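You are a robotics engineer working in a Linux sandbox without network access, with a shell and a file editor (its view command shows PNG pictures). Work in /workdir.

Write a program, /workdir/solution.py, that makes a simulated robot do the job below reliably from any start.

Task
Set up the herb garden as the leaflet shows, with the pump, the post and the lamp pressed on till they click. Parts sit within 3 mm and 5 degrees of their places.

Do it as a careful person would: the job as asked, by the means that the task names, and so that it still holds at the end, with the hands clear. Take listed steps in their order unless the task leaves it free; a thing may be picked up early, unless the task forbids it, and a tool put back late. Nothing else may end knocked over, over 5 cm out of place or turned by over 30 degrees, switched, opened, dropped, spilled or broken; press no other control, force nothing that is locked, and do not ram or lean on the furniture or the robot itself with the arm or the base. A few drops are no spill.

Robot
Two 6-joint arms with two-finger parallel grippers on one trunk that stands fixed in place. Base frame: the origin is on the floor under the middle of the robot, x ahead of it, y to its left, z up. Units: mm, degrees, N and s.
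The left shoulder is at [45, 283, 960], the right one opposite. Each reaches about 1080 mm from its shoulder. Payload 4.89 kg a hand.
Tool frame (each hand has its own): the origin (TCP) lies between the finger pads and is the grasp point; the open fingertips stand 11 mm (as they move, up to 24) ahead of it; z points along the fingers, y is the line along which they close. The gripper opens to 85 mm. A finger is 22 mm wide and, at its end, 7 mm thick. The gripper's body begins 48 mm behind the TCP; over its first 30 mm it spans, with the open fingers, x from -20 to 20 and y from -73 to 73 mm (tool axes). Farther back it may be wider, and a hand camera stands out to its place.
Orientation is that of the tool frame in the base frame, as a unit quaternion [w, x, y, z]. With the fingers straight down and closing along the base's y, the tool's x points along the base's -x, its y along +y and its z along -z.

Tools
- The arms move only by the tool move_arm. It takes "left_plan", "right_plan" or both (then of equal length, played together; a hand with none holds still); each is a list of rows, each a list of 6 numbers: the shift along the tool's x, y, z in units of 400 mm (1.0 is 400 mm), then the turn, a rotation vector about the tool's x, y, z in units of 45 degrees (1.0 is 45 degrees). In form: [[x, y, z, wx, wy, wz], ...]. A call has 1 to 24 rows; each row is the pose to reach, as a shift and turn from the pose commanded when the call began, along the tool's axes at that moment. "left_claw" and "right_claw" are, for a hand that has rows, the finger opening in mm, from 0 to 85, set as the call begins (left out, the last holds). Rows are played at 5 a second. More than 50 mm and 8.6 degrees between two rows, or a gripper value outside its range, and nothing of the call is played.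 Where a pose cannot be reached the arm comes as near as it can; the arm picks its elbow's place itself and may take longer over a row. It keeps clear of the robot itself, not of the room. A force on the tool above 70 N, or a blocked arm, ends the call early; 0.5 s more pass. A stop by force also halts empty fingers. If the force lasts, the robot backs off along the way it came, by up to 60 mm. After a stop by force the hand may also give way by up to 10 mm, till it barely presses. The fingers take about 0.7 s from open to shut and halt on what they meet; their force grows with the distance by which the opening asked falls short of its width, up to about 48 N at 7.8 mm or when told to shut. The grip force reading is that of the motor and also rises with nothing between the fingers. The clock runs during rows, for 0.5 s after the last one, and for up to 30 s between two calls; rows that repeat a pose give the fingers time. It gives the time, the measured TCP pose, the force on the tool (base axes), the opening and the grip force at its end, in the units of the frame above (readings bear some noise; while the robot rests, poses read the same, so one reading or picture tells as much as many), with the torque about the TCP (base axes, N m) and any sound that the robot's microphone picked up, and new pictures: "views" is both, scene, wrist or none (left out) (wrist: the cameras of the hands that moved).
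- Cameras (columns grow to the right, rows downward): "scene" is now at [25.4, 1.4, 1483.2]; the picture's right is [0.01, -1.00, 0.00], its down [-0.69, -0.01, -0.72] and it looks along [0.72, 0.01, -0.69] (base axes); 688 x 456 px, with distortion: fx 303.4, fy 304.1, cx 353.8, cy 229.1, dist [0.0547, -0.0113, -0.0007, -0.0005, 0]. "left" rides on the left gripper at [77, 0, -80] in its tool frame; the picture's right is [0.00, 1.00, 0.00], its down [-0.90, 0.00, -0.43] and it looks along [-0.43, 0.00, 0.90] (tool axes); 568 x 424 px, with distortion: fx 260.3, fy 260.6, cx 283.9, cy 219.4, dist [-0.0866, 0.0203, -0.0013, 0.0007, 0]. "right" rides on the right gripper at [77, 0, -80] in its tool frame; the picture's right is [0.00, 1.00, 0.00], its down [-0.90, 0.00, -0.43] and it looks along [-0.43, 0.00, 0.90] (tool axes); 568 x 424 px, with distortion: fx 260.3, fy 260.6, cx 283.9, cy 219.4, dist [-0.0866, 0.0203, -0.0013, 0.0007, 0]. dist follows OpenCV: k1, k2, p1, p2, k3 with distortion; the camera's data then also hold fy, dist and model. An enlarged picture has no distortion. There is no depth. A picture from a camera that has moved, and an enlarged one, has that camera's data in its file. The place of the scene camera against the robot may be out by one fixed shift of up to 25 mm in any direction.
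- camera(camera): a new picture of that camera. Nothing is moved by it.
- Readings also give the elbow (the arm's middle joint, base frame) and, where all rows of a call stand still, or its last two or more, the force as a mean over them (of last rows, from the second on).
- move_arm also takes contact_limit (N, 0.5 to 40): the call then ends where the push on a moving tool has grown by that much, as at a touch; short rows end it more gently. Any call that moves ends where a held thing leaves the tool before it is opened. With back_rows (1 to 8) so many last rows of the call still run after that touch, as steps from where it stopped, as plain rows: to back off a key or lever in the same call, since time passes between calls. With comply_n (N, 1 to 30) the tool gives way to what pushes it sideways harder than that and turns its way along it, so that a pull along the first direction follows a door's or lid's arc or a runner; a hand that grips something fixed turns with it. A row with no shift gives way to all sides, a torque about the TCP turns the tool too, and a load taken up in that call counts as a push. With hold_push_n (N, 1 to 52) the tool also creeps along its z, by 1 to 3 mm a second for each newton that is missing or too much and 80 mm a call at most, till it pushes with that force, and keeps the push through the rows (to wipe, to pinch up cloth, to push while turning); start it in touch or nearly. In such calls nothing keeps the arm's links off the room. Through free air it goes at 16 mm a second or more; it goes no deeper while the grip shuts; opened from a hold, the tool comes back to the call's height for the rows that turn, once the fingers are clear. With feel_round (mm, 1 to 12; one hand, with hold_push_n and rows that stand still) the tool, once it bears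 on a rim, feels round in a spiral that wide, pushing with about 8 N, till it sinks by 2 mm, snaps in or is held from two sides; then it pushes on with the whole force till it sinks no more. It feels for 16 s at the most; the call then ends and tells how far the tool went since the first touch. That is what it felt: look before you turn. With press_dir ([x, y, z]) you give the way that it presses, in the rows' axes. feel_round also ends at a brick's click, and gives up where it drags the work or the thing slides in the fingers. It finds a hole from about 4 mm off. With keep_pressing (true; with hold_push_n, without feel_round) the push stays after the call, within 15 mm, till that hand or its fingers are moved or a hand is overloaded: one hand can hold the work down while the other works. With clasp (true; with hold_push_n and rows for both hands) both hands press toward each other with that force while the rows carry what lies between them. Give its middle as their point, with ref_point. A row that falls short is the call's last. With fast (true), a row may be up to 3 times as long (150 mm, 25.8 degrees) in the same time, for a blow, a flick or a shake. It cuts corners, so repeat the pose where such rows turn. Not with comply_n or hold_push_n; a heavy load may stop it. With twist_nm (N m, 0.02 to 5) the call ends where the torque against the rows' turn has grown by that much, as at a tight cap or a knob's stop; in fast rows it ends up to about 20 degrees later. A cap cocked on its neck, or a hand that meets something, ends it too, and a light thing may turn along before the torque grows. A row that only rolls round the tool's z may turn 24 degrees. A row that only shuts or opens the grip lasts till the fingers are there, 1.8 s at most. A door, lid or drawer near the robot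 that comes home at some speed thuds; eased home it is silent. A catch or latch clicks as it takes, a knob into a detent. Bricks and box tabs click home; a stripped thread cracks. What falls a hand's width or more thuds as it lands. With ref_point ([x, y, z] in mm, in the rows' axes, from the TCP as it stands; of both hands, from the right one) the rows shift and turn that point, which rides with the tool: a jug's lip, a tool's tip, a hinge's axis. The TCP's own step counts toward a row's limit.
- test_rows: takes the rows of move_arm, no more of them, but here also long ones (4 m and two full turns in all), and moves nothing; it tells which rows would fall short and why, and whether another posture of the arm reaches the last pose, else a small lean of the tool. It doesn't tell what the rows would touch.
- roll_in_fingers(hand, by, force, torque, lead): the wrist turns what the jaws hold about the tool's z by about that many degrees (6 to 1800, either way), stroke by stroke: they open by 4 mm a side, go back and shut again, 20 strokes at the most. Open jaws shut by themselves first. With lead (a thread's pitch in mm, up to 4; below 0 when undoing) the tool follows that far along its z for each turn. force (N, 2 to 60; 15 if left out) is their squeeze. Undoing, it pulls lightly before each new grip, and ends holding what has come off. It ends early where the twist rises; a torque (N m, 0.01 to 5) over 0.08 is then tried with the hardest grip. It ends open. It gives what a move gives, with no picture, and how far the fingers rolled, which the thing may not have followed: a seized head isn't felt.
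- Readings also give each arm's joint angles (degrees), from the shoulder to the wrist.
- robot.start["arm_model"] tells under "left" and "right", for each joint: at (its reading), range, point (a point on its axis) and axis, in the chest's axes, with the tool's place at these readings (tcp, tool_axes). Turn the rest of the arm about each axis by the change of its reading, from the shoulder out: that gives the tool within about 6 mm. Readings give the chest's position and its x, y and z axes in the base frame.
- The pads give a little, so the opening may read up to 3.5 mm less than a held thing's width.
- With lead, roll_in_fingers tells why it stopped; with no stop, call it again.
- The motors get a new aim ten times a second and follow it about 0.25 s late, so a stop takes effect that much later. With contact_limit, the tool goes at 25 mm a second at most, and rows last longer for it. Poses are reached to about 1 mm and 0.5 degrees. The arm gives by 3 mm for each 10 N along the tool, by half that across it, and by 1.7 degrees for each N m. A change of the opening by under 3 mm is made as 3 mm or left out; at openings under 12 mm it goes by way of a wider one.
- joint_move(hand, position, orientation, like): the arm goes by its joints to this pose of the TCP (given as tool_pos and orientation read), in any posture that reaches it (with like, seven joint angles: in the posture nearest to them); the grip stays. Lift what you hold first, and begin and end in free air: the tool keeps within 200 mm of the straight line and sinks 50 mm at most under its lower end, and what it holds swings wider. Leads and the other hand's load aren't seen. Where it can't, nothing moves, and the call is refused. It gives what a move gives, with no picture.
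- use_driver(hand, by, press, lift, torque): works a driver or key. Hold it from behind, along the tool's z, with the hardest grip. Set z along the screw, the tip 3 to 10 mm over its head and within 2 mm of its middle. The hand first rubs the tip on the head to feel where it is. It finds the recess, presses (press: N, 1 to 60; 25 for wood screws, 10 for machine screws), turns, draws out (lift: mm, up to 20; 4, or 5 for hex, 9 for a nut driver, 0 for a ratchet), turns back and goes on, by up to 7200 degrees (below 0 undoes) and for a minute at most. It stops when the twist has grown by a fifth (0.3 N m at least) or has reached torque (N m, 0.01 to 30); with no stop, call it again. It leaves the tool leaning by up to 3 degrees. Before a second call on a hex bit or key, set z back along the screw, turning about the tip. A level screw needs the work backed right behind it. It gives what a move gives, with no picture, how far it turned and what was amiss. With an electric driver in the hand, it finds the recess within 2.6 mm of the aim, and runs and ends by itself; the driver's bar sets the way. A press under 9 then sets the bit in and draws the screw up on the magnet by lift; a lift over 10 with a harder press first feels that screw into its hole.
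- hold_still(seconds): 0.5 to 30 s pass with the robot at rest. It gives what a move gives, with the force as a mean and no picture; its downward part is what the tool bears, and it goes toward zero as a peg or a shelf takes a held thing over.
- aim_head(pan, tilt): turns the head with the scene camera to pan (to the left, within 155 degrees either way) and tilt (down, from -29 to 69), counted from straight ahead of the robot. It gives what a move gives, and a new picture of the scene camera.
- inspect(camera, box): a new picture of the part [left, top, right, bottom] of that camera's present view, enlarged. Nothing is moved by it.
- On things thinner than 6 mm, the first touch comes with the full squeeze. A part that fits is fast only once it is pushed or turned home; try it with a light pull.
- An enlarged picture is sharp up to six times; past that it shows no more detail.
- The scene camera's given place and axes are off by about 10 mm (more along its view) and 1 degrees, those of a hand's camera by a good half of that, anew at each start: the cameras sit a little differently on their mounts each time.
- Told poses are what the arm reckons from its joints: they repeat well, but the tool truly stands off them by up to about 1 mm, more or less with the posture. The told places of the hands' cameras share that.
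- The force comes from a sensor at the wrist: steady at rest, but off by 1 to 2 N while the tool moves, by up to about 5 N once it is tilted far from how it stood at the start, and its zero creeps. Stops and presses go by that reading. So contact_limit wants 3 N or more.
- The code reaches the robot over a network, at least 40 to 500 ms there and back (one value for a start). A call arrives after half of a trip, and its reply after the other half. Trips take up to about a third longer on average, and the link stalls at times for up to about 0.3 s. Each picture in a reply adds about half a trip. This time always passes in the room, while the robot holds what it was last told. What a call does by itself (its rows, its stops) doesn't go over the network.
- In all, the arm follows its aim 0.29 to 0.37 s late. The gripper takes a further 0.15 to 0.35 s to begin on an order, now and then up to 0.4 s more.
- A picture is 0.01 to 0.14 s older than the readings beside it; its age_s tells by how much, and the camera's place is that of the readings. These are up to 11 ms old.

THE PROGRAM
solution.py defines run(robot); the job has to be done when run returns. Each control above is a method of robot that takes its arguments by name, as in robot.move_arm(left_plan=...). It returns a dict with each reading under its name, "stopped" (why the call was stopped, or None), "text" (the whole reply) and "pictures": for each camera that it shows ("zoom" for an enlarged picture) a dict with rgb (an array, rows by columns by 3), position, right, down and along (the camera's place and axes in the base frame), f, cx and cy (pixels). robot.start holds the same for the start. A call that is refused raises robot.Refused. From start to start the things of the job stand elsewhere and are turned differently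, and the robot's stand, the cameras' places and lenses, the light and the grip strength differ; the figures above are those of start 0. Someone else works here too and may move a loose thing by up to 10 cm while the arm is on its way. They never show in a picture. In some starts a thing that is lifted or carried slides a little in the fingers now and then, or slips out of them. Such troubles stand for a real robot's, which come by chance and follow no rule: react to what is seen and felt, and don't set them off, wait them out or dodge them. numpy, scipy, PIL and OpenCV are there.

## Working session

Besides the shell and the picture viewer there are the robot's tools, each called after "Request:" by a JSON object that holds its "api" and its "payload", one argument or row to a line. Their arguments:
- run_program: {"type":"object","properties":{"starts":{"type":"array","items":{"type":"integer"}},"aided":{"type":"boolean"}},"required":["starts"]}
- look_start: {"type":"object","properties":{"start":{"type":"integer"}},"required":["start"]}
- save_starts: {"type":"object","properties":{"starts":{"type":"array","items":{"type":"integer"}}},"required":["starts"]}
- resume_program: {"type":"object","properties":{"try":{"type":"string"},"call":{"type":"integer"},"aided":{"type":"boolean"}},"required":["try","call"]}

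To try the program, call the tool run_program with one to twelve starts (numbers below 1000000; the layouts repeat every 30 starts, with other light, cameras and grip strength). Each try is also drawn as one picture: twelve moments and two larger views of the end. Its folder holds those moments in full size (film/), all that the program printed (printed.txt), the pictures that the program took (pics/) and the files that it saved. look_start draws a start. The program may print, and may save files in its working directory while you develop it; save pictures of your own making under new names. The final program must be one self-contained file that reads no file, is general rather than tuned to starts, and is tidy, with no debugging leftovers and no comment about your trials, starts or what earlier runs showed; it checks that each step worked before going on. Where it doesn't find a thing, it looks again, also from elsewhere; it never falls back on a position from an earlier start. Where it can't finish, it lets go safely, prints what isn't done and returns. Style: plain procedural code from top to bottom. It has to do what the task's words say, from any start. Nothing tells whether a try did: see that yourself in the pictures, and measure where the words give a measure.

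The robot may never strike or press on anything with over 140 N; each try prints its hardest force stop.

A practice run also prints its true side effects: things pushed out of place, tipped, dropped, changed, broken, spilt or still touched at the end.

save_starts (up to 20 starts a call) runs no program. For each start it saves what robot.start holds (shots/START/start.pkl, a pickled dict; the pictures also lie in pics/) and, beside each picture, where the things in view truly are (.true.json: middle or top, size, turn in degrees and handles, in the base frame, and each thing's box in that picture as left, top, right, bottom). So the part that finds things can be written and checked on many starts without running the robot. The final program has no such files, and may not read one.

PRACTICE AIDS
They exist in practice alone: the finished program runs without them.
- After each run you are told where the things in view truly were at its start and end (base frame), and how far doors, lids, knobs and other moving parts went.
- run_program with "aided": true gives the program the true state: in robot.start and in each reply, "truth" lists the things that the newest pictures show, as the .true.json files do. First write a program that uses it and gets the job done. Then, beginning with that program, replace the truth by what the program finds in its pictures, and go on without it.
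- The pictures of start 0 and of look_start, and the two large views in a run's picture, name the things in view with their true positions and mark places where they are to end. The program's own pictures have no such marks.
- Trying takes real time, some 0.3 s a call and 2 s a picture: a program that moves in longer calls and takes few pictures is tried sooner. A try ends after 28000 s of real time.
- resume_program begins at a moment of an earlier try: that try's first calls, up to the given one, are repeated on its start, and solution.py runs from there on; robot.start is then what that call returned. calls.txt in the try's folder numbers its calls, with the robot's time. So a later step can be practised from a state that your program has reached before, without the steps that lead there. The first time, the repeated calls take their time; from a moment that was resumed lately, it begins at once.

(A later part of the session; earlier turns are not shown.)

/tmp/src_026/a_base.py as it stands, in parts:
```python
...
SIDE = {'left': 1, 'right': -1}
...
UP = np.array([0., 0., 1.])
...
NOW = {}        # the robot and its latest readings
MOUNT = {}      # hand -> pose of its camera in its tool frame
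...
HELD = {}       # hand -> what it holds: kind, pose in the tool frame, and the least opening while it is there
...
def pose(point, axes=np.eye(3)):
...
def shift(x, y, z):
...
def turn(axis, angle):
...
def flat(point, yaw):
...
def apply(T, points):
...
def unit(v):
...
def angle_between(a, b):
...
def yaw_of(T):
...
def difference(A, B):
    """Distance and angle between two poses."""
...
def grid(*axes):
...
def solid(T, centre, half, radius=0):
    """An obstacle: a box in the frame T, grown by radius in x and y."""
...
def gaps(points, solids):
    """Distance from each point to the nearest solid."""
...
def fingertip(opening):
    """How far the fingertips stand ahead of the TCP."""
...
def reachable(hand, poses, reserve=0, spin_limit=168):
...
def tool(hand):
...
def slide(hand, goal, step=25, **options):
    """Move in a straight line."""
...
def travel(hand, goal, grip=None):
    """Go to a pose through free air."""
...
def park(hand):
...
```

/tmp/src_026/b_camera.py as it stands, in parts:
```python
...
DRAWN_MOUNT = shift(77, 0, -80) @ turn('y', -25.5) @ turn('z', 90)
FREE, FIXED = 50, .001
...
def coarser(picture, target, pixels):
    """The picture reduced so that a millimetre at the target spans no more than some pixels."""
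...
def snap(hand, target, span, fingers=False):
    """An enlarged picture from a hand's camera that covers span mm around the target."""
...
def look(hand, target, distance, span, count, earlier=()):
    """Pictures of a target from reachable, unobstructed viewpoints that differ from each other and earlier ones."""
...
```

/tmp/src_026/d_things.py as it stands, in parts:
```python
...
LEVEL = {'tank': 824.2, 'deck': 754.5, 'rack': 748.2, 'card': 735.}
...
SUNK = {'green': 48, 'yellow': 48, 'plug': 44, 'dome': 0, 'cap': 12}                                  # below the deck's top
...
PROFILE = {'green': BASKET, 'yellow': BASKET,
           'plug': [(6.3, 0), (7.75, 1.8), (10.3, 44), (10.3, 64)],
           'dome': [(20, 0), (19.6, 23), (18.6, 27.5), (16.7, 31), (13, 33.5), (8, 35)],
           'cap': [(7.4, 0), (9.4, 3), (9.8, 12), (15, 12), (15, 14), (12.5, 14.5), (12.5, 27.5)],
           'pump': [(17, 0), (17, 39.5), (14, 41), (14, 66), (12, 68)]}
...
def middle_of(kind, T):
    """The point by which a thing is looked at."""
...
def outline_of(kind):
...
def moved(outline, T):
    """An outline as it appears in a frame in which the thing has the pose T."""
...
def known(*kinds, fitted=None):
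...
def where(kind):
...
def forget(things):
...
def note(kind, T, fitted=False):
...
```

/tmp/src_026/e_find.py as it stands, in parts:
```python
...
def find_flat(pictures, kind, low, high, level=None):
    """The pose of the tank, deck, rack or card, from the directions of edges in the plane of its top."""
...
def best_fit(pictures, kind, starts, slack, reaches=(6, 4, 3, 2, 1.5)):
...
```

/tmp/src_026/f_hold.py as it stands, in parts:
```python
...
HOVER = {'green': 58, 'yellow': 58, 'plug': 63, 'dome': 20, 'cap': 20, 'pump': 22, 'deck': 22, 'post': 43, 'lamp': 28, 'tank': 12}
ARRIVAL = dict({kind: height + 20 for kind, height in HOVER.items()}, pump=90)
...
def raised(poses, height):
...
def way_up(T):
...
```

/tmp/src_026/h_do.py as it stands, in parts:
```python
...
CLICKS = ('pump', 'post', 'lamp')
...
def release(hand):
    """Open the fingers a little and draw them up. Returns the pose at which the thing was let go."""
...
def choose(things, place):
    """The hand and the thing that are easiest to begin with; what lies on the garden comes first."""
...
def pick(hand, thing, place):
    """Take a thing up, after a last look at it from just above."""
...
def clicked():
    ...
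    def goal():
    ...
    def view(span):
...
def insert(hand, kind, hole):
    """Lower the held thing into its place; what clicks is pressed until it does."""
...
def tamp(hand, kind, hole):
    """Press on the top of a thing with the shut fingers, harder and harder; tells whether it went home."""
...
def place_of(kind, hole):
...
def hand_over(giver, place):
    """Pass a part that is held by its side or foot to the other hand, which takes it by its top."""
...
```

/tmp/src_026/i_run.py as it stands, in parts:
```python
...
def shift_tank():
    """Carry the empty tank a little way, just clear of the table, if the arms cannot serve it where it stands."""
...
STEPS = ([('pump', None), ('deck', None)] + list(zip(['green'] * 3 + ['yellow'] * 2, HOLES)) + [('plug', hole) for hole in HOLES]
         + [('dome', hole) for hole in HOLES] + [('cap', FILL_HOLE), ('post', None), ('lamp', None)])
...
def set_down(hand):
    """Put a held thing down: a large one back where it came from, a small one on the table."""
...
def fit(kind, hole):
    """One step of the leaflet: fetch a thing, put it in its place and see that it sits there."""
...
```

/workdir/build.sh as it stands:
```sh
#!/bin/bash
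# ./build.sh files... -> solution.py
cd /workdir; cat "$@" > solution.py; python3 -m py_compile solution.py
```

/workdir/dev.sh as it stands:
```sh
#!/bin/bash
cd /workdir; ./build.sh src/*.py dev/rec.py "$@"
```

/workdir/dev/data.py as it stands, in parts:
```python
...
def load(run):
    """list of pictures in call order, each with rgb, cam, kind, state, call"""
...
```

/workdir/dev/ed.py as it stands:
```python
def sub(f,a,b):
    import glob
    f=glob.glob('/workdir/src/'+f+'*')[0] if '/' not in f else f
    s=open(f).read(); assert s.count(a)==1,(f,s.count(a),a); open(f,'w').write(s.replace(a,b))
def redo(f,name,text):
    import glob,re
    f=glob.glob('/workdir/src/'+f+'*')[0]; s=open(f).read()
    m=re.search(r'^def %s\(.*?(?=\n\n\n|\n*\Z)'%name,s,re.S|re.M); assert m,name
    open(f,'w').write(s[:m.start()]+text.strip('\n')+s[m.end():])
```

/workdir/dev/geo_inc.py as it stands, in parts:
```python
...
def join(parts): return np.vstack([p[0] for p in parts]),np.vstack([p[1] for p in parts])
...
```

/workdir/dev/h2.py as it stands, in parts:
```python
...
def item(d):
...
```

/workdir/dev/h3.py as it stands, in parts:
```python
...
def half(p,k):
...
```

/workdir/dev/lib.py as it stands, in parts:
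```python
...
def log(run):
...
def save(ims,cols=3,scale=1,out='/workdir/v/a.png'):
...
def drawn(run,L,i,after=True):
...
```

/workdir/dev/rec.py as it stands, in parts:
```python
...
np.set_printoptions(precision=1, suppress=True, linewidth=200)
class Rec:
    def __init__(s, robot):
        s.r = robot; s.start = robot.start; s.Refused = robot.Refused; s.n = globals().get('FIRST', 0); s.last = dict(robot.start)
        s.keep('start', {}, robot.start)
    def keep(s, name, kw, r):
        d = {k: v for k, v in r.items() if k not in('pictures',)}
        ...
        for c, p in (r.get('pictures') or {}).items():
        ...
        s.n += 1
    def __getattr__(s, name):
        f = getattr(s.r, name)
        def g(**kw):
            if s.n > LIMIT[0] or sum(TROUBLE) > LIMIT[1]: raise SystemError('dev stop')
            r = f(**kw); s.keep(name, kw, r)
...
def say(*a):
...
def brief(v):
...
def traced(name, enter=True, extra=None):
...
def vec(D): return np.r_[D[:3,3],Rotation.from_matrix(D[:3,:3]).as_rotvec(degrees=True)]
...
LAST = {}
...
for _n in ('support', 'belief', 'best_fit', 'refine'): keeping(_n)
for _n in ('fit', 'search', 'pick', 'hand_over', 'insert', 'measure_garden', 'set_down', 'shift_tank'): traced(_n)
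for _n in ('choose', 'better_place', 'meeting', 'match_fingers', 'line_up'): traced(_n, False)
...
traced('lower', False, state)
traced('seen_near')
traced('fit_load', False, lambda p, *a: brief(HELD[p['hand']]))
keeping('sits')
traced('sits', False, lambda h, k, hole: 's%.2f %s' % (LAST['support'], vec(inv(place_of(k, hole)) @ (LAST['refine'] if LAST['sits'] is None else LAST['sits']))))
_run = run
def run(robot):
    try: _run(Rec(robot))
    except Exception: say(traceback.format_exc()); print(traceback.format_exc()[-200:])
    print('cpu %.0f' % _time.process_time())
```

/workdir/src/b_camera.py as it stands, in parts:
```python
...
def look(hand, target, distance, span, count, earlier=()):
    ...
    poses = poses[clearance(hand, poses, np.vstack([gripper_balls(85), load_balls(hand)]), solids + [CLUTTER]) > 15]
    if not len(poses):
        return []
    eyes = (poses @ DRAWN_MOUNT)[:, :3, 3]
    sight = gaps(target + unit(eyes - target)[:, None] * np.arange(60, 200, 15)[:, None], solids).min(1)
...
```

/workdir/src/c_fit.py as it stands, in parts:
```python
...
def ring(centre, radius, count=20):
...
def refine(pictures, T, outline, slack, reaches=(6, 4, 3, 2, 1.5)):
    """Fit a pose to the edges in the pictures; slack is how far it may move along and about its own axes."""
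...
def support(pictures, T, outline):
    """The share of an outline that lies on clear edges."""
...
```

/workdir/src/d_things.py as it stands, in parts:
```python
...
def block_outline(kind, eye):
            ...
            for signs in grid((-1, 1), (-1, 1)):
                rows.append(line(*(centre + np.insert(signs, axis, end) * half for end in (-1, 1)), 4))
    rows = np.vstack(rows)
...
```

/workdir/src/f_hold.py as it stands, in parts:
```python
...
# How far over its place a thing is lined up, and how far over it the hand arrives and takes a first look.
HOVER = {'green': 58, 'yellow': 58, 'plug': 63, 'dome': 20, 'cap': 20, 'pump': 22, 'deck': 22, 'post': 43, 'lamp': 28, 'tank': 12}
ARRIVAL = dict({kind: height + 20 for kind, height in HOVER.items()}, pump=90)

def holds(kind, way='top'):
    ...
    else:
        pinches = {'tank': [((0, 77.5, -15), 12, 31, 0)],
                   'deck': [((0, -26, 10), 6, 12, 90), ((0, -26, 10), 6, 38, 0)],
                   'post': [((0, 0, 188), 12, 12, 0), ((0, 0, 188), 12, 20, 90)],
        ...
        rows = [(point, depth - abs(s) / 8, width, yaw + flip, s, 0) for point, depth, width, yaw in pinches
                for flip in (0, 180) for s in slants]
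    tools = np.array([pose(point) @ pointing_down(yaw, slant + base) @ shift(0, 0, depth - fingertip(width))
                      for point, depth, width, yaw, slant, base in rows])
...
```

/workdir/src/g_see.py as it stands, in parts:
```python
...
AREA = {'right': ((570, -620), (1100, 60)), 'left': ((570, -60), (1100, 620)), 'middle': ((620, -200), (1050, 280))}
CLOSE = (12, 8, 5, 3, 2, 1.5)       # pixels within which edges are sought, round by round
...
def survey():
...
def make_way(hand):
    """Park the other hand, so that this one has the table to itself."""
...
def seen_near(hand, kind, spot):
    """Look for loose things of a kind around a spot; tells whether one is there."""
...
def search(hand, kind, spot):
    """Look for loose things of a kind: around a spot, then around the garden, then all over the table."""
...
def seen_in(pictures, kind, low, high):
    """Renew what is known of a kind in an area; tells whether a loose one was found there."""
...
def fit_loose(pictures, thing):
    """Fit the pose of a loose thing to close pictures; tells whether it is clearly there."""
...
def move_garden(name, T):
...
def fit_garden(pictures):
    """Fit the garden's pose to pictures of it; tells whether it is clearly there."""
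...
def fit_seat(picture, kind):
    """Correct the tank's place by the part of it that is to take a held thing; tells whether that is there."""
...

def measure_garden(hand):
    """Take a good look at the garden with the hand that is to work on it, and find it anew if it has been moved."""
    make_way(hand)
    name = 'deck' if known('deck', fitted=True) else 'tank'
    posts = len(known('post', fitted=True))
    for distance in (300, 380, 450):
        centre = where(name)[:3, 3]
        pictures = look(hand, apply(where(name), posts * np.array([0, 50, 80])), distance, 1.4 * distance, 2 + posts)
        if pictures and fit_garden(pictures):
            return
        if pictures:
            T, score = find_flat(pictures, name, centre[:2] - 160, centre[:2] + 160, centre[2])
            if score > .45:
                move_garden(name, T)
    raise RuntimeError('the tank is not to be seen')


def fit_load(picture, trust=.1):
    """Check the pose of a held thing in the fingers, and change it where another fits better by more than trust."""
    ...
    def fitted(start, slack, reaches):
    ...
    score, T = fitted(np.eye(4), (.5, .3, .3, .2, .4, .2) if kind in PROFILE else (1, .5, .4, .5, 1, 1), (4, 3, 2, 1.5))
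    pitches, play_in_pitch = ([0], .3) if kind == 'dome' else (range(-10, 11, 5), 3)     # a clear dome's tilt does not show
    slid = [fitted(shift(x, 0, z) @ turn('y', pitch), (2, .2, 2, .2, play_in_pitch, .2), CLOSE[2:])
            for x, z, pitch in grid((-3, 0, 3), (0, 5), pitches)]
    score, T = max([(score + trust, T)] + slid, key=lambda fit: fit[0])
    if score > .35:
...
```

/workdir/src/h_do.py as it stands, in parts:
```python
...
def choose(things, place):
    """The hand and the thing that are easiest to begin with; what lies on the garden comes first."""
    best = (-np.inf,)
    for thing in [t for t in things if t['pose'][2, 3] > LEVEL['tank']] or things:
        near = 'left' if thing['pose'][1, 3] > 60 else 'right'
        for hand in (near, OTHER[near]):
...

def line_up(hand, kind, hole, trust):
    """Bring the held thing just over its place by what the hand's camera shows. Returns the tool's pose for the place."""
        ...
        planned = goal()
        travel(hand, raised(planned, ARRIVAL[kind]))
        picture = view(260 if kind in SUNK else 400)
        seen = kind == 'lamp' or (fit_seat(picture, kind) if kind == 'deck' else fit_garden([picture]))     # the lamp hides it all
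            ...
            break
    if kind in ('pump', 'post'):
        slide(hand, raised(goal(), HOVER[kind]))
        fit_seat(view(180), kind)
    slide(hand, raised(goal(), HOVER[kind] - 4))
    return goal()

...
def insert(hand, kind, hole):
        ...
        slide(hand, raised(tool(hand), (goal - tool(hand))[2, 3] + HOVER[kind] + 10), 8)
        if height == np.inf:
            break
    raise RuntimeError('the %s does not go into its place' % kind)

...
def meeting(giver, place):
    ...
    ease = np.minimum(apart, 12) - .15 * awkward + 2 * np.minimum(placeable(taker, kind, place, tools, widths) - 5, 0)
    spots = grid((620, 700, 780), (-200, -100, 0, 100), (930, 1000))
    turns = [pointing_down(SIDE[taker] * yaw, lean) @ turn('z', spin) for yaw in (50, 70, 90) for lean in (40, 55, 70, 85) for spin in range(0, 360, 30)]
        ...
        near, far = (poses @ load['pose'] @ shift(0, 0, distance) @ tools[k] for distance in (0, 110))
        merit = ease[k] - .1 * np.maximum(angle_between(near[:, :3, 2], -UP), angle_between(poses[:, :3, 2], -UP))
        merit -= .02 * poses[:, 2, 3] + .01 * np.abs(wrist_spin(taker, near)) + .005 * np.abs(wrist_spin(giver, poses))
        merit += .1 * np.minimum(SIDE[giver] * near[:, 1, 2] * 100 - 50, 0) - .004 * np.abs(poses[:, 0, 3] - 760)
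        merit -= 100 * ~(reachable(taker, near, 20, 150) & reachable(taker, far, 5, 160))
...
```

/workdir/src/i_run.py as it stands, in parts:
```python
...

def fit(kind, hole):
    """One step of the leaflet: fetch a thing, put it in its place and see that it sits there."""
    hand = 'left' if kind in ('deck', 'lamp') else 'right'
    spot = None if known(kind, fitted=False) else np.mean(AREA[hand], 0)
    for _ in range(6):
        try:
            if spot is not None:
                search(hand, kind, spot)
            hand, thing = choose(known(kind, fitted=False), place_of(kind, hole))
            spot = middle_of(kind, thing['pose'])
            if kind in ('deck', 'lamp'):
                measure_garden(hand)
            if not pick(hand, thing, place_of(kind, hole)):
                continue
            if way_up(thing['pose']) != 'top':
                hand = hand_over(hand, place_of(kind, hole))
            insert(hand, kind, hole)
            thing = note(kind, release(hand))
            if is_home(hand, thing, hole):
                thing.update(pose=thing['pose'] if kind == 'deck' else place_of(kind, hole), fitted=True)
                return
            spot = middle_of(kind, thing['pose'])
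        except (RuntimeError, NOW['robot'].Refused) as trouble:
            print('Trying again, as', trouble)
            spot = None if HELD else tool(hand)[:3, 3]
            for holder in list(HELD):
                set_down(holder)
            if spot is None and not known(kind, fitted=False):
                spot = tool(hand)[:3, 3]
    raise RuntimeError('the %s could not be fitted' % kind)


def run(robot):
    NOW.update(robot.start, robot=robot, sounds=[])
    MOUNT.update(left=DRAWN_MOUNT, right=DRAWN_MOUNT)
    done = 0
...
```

```bash
cd /workdir; export OMP_NUM_THREADS=1; cat dev/h1.py; cat dev/h9.py; grep -c "fit_load.*post" runs/02*/trace.txt
```

```text
exec(open('/workdir/dev/lib.py').read())
import copy
D=[]
for run in sys.argv[1:]:
    run='/workdir/runs/'+run; L=log(run); first={}
    for i,(n,kw,d) in enumerate(L):
        held=d['mem'][3]
        for h in SIDE:
            if h not in held: first.pop(h,None)
            elif h not in first:
                ld=copy.deepcopy(held[h]); j=i-1
                while L[j][0]!='inspect': j-=1
                if int(run.split('/')[-1][:3])<=23:
                    q=pic(run,L,j); off=(q['told']-q['tool'])[:3,3]; NOW.update(L[i-1][2]['state']); e=tool(h)[:3,:3].T@off; ld['pose'][[0,2],3]-=e[[0,2]]
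                first[h]=(ld,i)
        if n=='inspect' and kw['camera'] in held:
            h=kw['camera']; D.append((run,i,h,first[h][0],first[h][1]))
pickle.dump(D,open('/workdir/dev/held.pkl','wb'))
from collections import Counter
print(Counter(d[3]['kind'] for d in D))
seen=set()
for run,i,h,ld,g in D:
    if (run,g) in seen: continue
    seen.add((run,g)); print(run[-11:],i,h[0],ld['kind'],'%.0f'%angle_between(ld['pose'][:3,2],-UP),np.round(ld['pose'][:3,3],0),end=' | ')
__name__='x'; exec(open('/workdir/dev/h2.py').read())
if len(sys.argv)>2: exec(open(sys.argv[2]).read())
ims=[]
for a in sys.argv[1].split(','):
    r,c=a.split(':'); d=[d for d in D if '023' in d[0] and d[0][-2:]==r and d[1]==int(c)][0]; p=item(d); H=d[3]['pose']; k=d[3]['kind']
    s0=support([p],p['tool']@H,outline_of(k)); s=fit_load(p); T=p['tool']@HELD[d[2]]['pose']
    im=view(p,k,p['tool']@H,330,{'post':140,'lamp':260}.get(k,80),[(k,T,(0,255,0))]); ims.append(cv2.putText(im,a+' %.2f %.2f'%(s0,s),(5,15),0,.5,(255,0,0),1))
save(ims,4,1)
runs/020_start2/trace.txt:0
runs/020_start29/trace.txt:0
runs/020_start5/trace.txt:0
runs/021_start2/trace.txt:0
runs/021_start29/trace.txt:0
runs/022_start2/trace.txt:0
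runs/023_start2/trace.txt:9
runs/023_start29/trace.txt:0
runs/023_start9/trace.txt:3
runs/024_start9/trace.txt:0
runs/025_start9/trace.txt:0
runs/026_start34/trace.txt:0
runs/026_start36/trace.txt:0
runs/026_start40/trace.txt:3
```

```bash
cd /workdir; export OMP_NUM_THREADS=1; cat dev/h2.py; python3 dev/h1.py 023_start2 023_start9 023_start29 026_start34 026_start36 026_start40 | head -1; cat > dev/p1.py <<'E'
__name__='x'; exec(open('/workdir/dev/h2.py').read())
ims=[]
for d in D:
    if d[3]['kind']!='post': continue
    p=item(d); H=d[3]['pose']
    print(d[0][-11:],d[1],vec(H)[:3],'%.0f'%angle_between(H[:3,2],-UP),p['f'])
    ims.append(drawn(d[0],log(d[0]),d[1],False))
save(ims[::2],4,.66)
E
python3 dev/p1.py
```

```text
exec(open('/workdir/dev/lib.py').read())
D=pickle.load(open('/workdir/dev/held.pkl','rb')); LL={}
def getL(run):
    if run not in LL: LL[run]=log(run)
    return LL[run]
def item(d):
    run,i,h,ld,g=d; L=getL(run); p=shot(run,L,i); HELD[h]=dict(ld); return p
def view(p,kind,T,size=230,span=75,extra=()):
    q=dict(p,rgb=255*(p['rgb']/255)**.6); return overlay(q,kind,T,span,size,extra)
if __name__=='__main__':
    ims=[]; seen=set()
    for d in D:
        if d[3]['kind']==sys.argv[1] and (d[0],d[4]) not in seen and '023' in d[0]:
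            seen.add((d[0],d[4])); p=item(d); im=view(p,d[3]['kind'],p['tool']@d[3]['pose']); ims.append(cv2.putText(im,d[0][-2:]+' %d'%d[1],(5,15),0,.5,(255,0,0),1))
    save(ims,6,1)
Counter({'plug': 88, 'dome': 70, 'green': 33, 'yellow': 22, 'pump': 19, 'deck': 18, 'post': 15, 'lamp': 8, 'cap': 7})
/023_start2 446 [ 40.56  -0.55 197.44] 12 347.2
/023_start2 449 [ 40.56  -0.55 197.44] 12 369.8
/023_start2 451 [ 40.56  -0.55 197.44] 12 350.0
/023_start2 456 [ 40.56  -0.55 197.44] 12 349.1
/023_start2 458 [ 40.56  -0.55 197.44] 12 370.8
/023_start2 460 [ 40.56  -0.55 197.44] 12 350.0
/023_start2 465 [ 40.56  -0.55 197.44] 12 349.1
/023_start2 467 [ 40.56  -0.55 197.44] 12 366.6
/023_start2 469 [ 40.56  -0.55 197.44] 12 347.3
/023_start9 472 [ -1.43   0.46 200.87] 0 383.5
/023_start9 475 [ -1.43   0.46 200.87] 0 408.3
/023_start9 477 [ -1.43   0.46 200.87] 0 383.6
026_start40 401 [-76.57   1.4  187.29] 24 448.2
026_start40 403 [-76.57   1.4  187.29] 24 445.9
026_start40 405 [-76.57   1.4  187.29] 24 961.1
```

View /workdir/v/a.png

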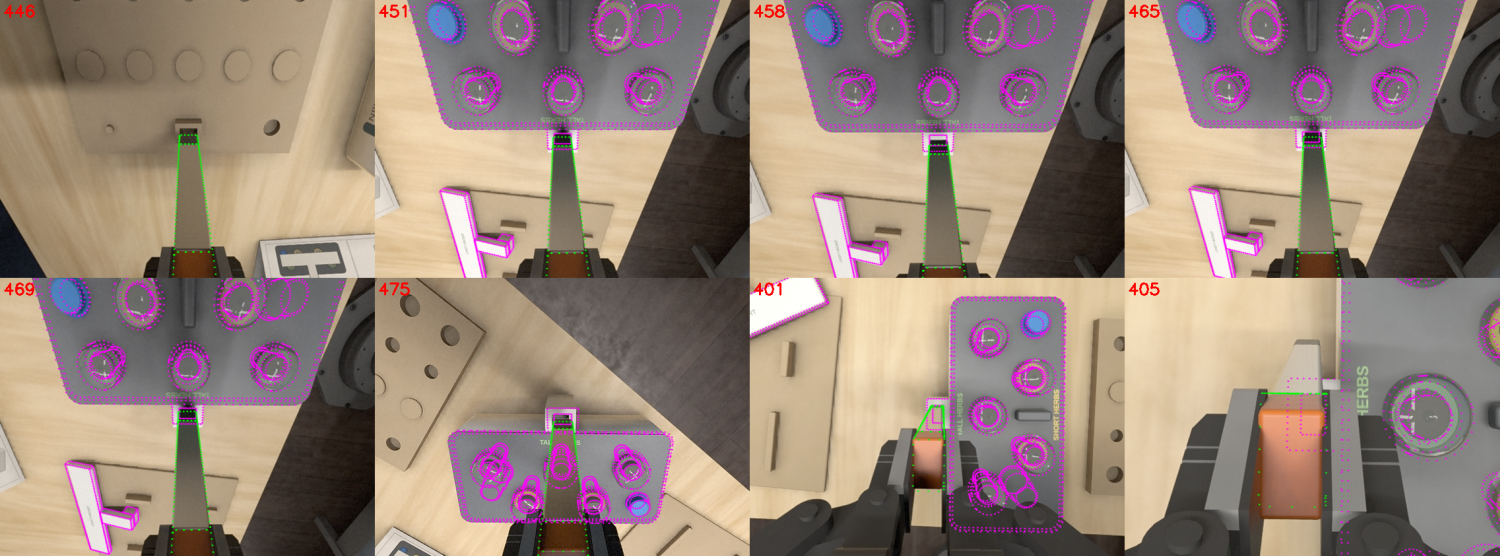

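```bash
cd /workdir; export OMP_NUM_THREADS=1; python3 - <<'E'
exec(open('/workdir/dev/ed.py').read())
sub('d',"for end in (-1, 1)), 4))","for end in (-1, 1)), min(half[axis] / 4, 4)))")
E
cat > dev/p2.py <<'E'
__name__='x'; exec(open('/workdir/dev/h2.py').read())
for d in D:
    if d[3]['kind']!='post' or d[1] not in (446,449,451,472,475,401,403,405): continue
    p=item(d); load=d[3]; kind='post'
    pads = p['tool'] @ shift(0, 0, fingertip(load['width']) - 7)
    held = inv(pads) @ p['tool'] @ load['pose']; outline = moved(outline_of(kind), held)
    q = coarser(p, (pads @ held)[:3, 3], 2.5); out=[]; t0=time.time()
    for pitch in np.arange(-15,15.1,2.5):
        T=refine([q],pads@turn('y',pitch),outline,(1.5,.3,1,.4,2,.5),CLOSE[1:])
        out.append('%.0f:%.2f'%(vec(inv(pads)@T)[4],support([q],T,outline)))
    print(d[1],*out,'%.1f'%(time.time()-t0))
E
python3 dev/p2.py
```

```text
446 -14:0.33 -12:0.42 -4:0.61 -4:0.60 -4:0.60 -0:0.82 -0:0.83 2:0.57 6:0.63 8:0.48 10:0.40 11:0.35 11:0.35 0.3
449 -15:0.35 -13:0.39 -9:0.46 -4:0.65 -4:0.65 -0:0.82 -0:0.82 3:0.51 4:0.45 7:0.59 10:0.49 12:0.39 14:0.31 0.3
451 -15:0.34 -12:0.40 -9:0.42 -4:0.67 -4:0.67 -0:0.81 -0:0.80 4:0.61 4:0.61 6:0.57 10:0.46 12:0.48 16:0.40 0.3
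472 -14:0.25 -12:0.27 -8:0.35 -3:0.61 -3:0.62 -3:0.62 -0:0.84 4:0.62 5:0.53 8:0.41 8:0.41 11:0.29 17:0.30 0.3
475 -14:0.26 -12:0.29 -9:0.30 -4:0.52 -3:0.62 -3:0.62 -0:0.84 3:0.69 5:0.51 7:0.53 11:0.49 12:0.51 15:0.35 0.3
401 -15:0.23 -13:0.23 -10:0.11 -9:0.90 -3:0.36 -0:0.80 1:0.66 3:0.67 4:0.54 8:0.27 9:0.35 12:0.48 15:0.45 0.3
403 -15:0.20 -13:0.20 -10:0.21 -9:0.88 -6:0.36 -1:0.53 -0:0.78 1:0.58 3:0.54 4:0.49 10:0.47 12:0.47 15:0.46 0.3
405 -15:0.29 -12:0.00 -10:0.01 -9:0.86 -1:0.59 -1:0.59 -0:0.72 2:0.36 2:0.35 7:0.20 11:0.24 12:0.34 15:0.34 0.3
```

```bash
cd /workdir; export OMP_NUM_THREADS=1; python3 - <<'E'
exec(open('/workdir/dev/ed.py').read())
sub('g',"""    pitches, play_in_pitch = ([0], .3) if kind == 'dome' else (range(-10, 11, 5), 3)     # a clear dome's tilt does not show
    slid = [fitted(shift(x, 0, z) @ turn('y', pitch), (2, .2, 2, .2, play_in_pitch, .2), CLOSE[2:])
            for x, z, pitch in grid((-3, 0, 3), (0, 5), pitches)]
""","""    slides, slack = grid((-3, 0, 3), (0, 5), range(-10, 11, 5)), (2, .2, 2, .2, 3, .2)
    if kind == 'dome':      # its tilt does not show
        slides, slack = slides[slides[:, 2] == 0], (2, .2, 2, .2, .3, .2)
    if kind == 'post':      # only its foot matters
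        slides, slack = grid([0], [0], range(-16, 17, 2)), (1.5, .3, 1, .4, 2, .5)
    slid = [fitted(shift(x, 0, z) @ turn('y', pitch), slack, CLOSE[2:]) for x, z, pitch in slides]
""")
redo('g','measure_garden','''def measure_garden(hand):
    """Take a good look at the garden with the hand that is to work on it, and find it anew if it has been moved."""
    make_way(hand)
    name = 'deck' if known('deck', fitted=True) else 'tank'
    posts = len(known('post', fitted=True))
    for distance in (300, 380, 450):
        centre = where(name)[:3, 3]
        pictures = look(hand, apply(where(name), posts * np.array([0, 50, 80])), distance, 1.4 * distance, 2 + posts)
        if pictures and fit_garden(pictures):
            return
        if pictures:
            T, score = find_flat(pictures, name, centre[:2] - 160, centre[:2] + 160, centre[2])
            if score > .45:
                move_garden(name, T)
    print('The tank is not to be seen clearly; going by where it last stood.')
''')
sub('f',"""    else:
        pinches = {'tank'""","""    elif kind == 'post' and way == 'side':
        rows = [((0, 0, 110), depth - abs(s) / 6, width, yaw + flip, s, side) for depth, width, yaw in ((7, 12, 0), (3.5, 20, 90))
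                for flip in (0, 180) for s in slants for side in (90, -90)]
    else:
        pinches = {'tank'""")
sub('f',"""                for flip in (0, 180) for s in slants]
    tools""","""                for flip in (0, 180) for s in slants if kind != 'post' or s > -20]     # the post's foot has to stay in view
    tools""")
sub('h','''def line_up(hand, kind, hole, trust):''','''def beside_socket(hand, over):
    """A tool pose near one over the socket, in which the post's foot shows against the table and hides nothing."""
    steps = np.vstack([ring(0, 36, 16)[:, :3], (0, 0, 0)])
    poses = np.array([pose(step) @ over for step in steps])
    ahead = unit((over @ (HELD[hand]['pose'] - DRAWN_MOUNT))[:3, 3] * [1, 1, 0])
    merit = steps @ where('tank')[:3, 1] + 3 * np.minimum(steps @ ahead + 15, 0)
    return poses[np.argmax(merit - 200 * ~reachable(hand, poses, 3))]


def line_up(hand, kind, hole, trust):''')
sub('h',"""        travel(hand, raised(planned, ARRIVAL[kind]))
""","""        over = raised(planned, ARRIVAL[kind])
        travel(hand, beside_socket(hand, over) if kind == 'post' else over)
""")
sub('h',"""    if kind in ('pump', 'post'):
        slide(hand, raised(goal(), HOVER[kind]))
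        fit_seat(view(180), kind)
    slide(hand, raised(goal(), HOVER[kind] - 4))
""","""    if kind == 'pump':
        slide(hand, raised(goal(), HOVER[kind]))
    if kind in ('pump', 'post'):
        fit_seat(view(180), kind)
    if kind == 'post':
        slide(hand, raised(goal(), ARRIVAL[kind] - 5))
    slide(hand, raised(goal(), HOVER[kind] - 4))
""")
sub('f',"'post': 43,","'post': 48,")
sub('f',"pump=90)","pump=90, post=63)")
sub('h',"""        if height == np.inf:
            break
    raise""","""    raise""")
sub('h',"spots = grid((620, 700, 780), (-200, -100, 0, 100), (930, 1000))","spots = grid((640, 710, 780), (-200, -140, -80, 0, 100, 180), (930, 1000))")
sub('h',"""    best = (-np.inf,)
    for k in np.argsort(-ease)[:16]:
""","""    below = (poses @ load['pose'])[:, :3, 3] * [1, 1, 0] + LEVEL['tank'] * UP
    safety = .1 * gaps(below, [solid(where('tank'), (0, 0, 0), (135, 65, 99))]).clip(-20, 50)
    safety += .06 * np.minimum(below[:, 0] - where('corner')[0, 3], 150)
    best = (-np.inf,)
    for k in np.argsort(-ease)[:16]:
""")
sub('h',"merit = ease[k] - .1 *","merit = ease[k] + safety - .1 *")
sub('h'," - .004 * np.abs(poses[:, 0, 3] - 760)","")
redo('i','sits','''def deck_sits(hand):
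    """Look whether the deck lies level on the rim, and follow the tank if it was drawn along. Returns its pose, or None."""
    place = place_of('deck', None)
    pictures = look(hand, place[:3, 3], 260, 380, 2)
    T, score = best_fit(pictures, 'deck', [place], (FREE, FREE, 2, 1, 1, FREE), CLOSE)
    if score < .45 or T[2, 3] > place[2, 3] + 4.5 or angle_between(T[:3, 2], UP) > 1.2:
        return None
    move_garden('tank', flat((*T[:2, 3], LEVEL['tank']), yaw_of(T)))
    return flat(T[:3, 3], yaw_of(T))


def sits(hand, kind, hole):
    """Look whether a thing that has been let go sits in its place. Returns its pose, or None."""
    shown = {'plug': 54, 'post': 36}.get(kind, SUNK.get(kind, -999))
    point = (0, 0, 170 if kind == 'post' else max(shown, 0))
    slack = (1, 1, 1, .5, .5, FIXED if kind in PROFILE else 1)

    def outline(eye):
        rows = outline_of(kind)(eye)
        return rows[rows[:, 2] >= shown - .1]

    for close in (True, False) if kind in SUNK else (False,):
        target = apply(place_of(kind, hole), point)
        pictures = [snap(hand, target, 200)] if close else look(hand, target, 260, 340, 2)
        if not close:
            fit_garden(pictures)
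        place = place_of(kind, hole)
        T = refine(pictures, place, outline, slack, CLOSE[1:])
        off = apply(T, point) - apply(place, point)
        if support(pictures, T, outline) > .45 and max(norm(off[:2]), abs(off[2])) < 3 and difference(T, place)[1] < 4:
            return place
    return None
''')
redo('i','is_home','''def settled(hand, kind, hole):
    """Press a thing home where it needs that, and check that it sits in its place. Returns its pose, or None."""
    if kind in CLICKS and clicked() or kind in ('plug', 'cap') + CLICKS and tamp(hand, kind, hole):
        return place_of(kind, hole)
    return deck_sits(hand) if kind == 'deck' else sits(hand, kind, hole)
''')
redo('i','fit','''def fit(kind, hole):
    """One step of the leaflet: fetch a thing, put it in its place and see that it sits there. Tells whether that is sure."""
    hand = 'left' if kind in ('deck', 'lamp') else 'right'
    spot = None if known(kind, fitted=False) else np.mean(AREA[hand], 0)
    for _ in range(6):
        try:
            if spot is not None:
                search(hand, kind, spot)
            hand, thing = choose(known(kind, fitted=False), place_of(kind, hole))
            spot = middle_of(kind, thing['pose'])
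            if kind in ('deck', 'lamp'):
                measure_garden(hand)
            if not pick(hand, thing, place_of(kind, hole)):
                continue
            if way_up(thing['pose']) != 'top':
                hand = hand_over(hand, place_of(kind, hole))
            insert(hand, kind, hole)
            thing = note(kind, release(hand))
            T = settled(hand, kind, hole)
            forget([thing])
            count, spot = len(known(kind)), None
            if T is None:
                seen_near(hand, kind, thing['pose'][:3, 3])
            if len(known(kind)) <= count:
                note(kind, place_of(kind, hole) if T is None else T, fitted=True)
                return T is not None
        except Exception as trouble:
            print('Trying again, as', trouble)
            spot = None if HELD else tool(hand)[:3, 3]
            for holder in list(HELD):
                set_down(holder)
            if spot is None and not known(kind, fitted=False):
                spot = tool(hand)[:3, 3]
    raise RuntimeError('the %s could not be fitted' % kind)
''')
redo('i','run','''def run(robot):
    NOW.update(robot.start, robot=robot, sounds=[])
    MOUNT.update(left=DRAWN_MOUNT, right=DRAWN_MOUNT)
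    checks = []
    try:
        survey()
        shift_tank()
        for kind, hole in STEPS:
            checks.append(fit(kind, hole))
    except Exception as trouble:
        print('Stopped, as %s. Not fitted: %s.' % (trouble, ', '.join(kind for kind, _ in STEPS[len(checks):])))
    for hand in SIDE:
        try:
            if hand in HELD:
                set_down(hand)
            park(hand)
        except Exception as trouble:
            print('The %s hand stays where it is, as %s.' % (hand, trouble))
    if not all(checks):
        print('Put in, but not seen to sit right: %s.' % ', '.join(step[0] for step, sure in zip(STEPS, checks) if not sure))
    elif len(checks) == len(STEPS):
        print('The herb garden is set up.')
''')
sub('b',"""    if not len(poses):
        return []
""","""    if not len(poses):
        raise RuntimeError('the %s camera cannot get a view' % hand)
""")
sub('/workdir/dev/rec.py',"raise SystemError('dev stop')","raise DevStop('dev stop')")
sub('/workdir/dev/rec.py',"class Rec:","""import sys, builtins
class DevStop(BaseException): pass
def print(*a, **k):
    if not k:
        e = sys.exc_info()[1]
        say('PRINT', *a)
        if e is not None and not isinstance(e, (RuntimeError, DevStop)): say(traceback.format_exc())
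    builtins.print(*a, **k)
class Rec:""")
sub('/workdir/dev/rec.py',"except Exception: say(traceback.format_exc()); print(traceback.format_exc()[-200:])","except DevStop: print('dev stop')")
sub('/workdir/dev/rec.py',"(LAST['refine'] if LAST['sits'] is None else LAST['sits'])","LAST['refine']")
sub('/workdir/dev/rec.py',"traced('seen_near')","traced('seen_near'); traced('deck_sits', False, lambda *a: brief(LAST['best_fit']))")
E
grep -n "if pictures\|not (pictures\|bool(pictures)" src/*.py; cat dev/t7.py
```

```text
src/g_see.py:82:    return bool(pictures) and seen_in(pictures, kind, spot[:2] - 160, spot[:2] + 160)
src/g_see.py:199:        if pictures and fit_garden(pictures):
src/g_see.py:201:        if pictures:
src/h_do.py:56:        if not (pictures and fit_loose(pictures, thing)):
exec(open('/workdir/dev/lib.py').read())
_s=strain_at; first=[]
def strain_at(p,u):
    first.append(u); return _s(p,u)
for s in map(int,sys.argv[1:]):
    setup(s); t0=time.time(); g=better_place(); u=first[-1]
    print(s,int(_s(where('tank')[None],u)[0]),'stay' if g is None else ((g-where('tank'))[:2,3].round(),round(yaw_of(inv(where('tank'))@g)),int(_s(g[None],u)[0]),tank_hold(g)[:2]),'%.0fs'%(time.time()-t0),flush=True)
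```

```bash
cd /workdir; export OMP_NUM_THREADS=1; python3 - <<'E'
exec(open('/workdir/dev/ed.py').read())
sub('g',"return bool(pictures) and seen_in(","return seen_in(")
sub('g',"""        if pictures and fit_garden(pictures):
            return
        if pictures:
            T, score = find_flat(pictures, name, centre[:2] - 160, centre[:2] + 160, centre[2])
            if score > .45:
                move_garden(name, T)
""","""        if fit_garden(pictures):
            return
        T, score = find_flat(pictures, name, centre[:2] - 160, centre[:2] + 160, centre[2])
        if score > .45:
            move_garden(name, T)
""")
sub('h',"if not (pictures and fit_loose(pictures, thing)):","if not fit_loose(pictures, thing):")
E
(python3 dev/t7.py $(seq 0 14) > /tmp/a.txt &  python3 dev/t7.py $(seq 15 29) > /tmp/b.txt; wait); cat /tmp/a.txt /tmp/b.txt
```

```text
0 160 (array([-20.,   0.]), 15, 0, (np.float64(0.0), 'left')) 0s
1 0 stay 0s
2 0 stay 0s
3 0 stay 0s
4 12 (array([-20.,   0.]), 0, 0, (np.float64(0.0), 'left')) 0s
5 0 stay 0s
6 0 stay 0s
7 0 stay 0s
8 0 stay 0s
9 0 stay 0s
10 223 (array([-100.,  -40.]), -15, 0, (np.float64(0.0), 'left')) 2s
11 109 (array([-80.,   0.]), 0, 0, (np.float64(0.0), 'left')) 1s
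12 0 stay 0s
13 0 stay 0s
14 40 (array([  0., -20.]), 0, 28, (np.float64(0.0), 'left')) 2s
15 30 (array([-60.,   0.]), 0, 0, (np.float64(12.0), 'left')) 1s
16 160 (array([-60., -20.]), 30, 0, (np.float64(12.0), 'left')) 3s
17 12 (array([-40.,   0.]), 0, 0, (np.float64(0.0), 'left')) 0s
18 12 (array([-60.,   0.]), 0, 0, (np.float64(0.0), 'left')) 0s
19 87 (array([-20., -20.]), 0, 0, (np.float64(0.0), 'left')) 0s
20 48 (array([-60.,  20.]), 0, 0, (np.float64(0.0), 'right')) 1s
21 87 (array([-80.,   0.]), 0, 0, (np.float64(24.0), 'left')) 1s
22 54 (array([-60.,   0.]), 0, 0, (np.float64(0.0), 'right')) 1s
23 24 stay 1s
24 160 (array([-40., -20.]), 30, 0, (np.float64(12.0), 'left')) 3s
25 12 stay 0s
26 12 (array([  0., -20.]), 0, 0, (np.float64(0.0), 'left')) 0s
27 48 (array([-60.,  20.]), 0, 0, (np.float64(0.0), 'right')) 1s
28 12 stay 0s
29 12 stay 0s
```

```bash
cd /workdir; ./dev.sh; cp solution.py dev/sol_027.py
```

```text
(no output)
```

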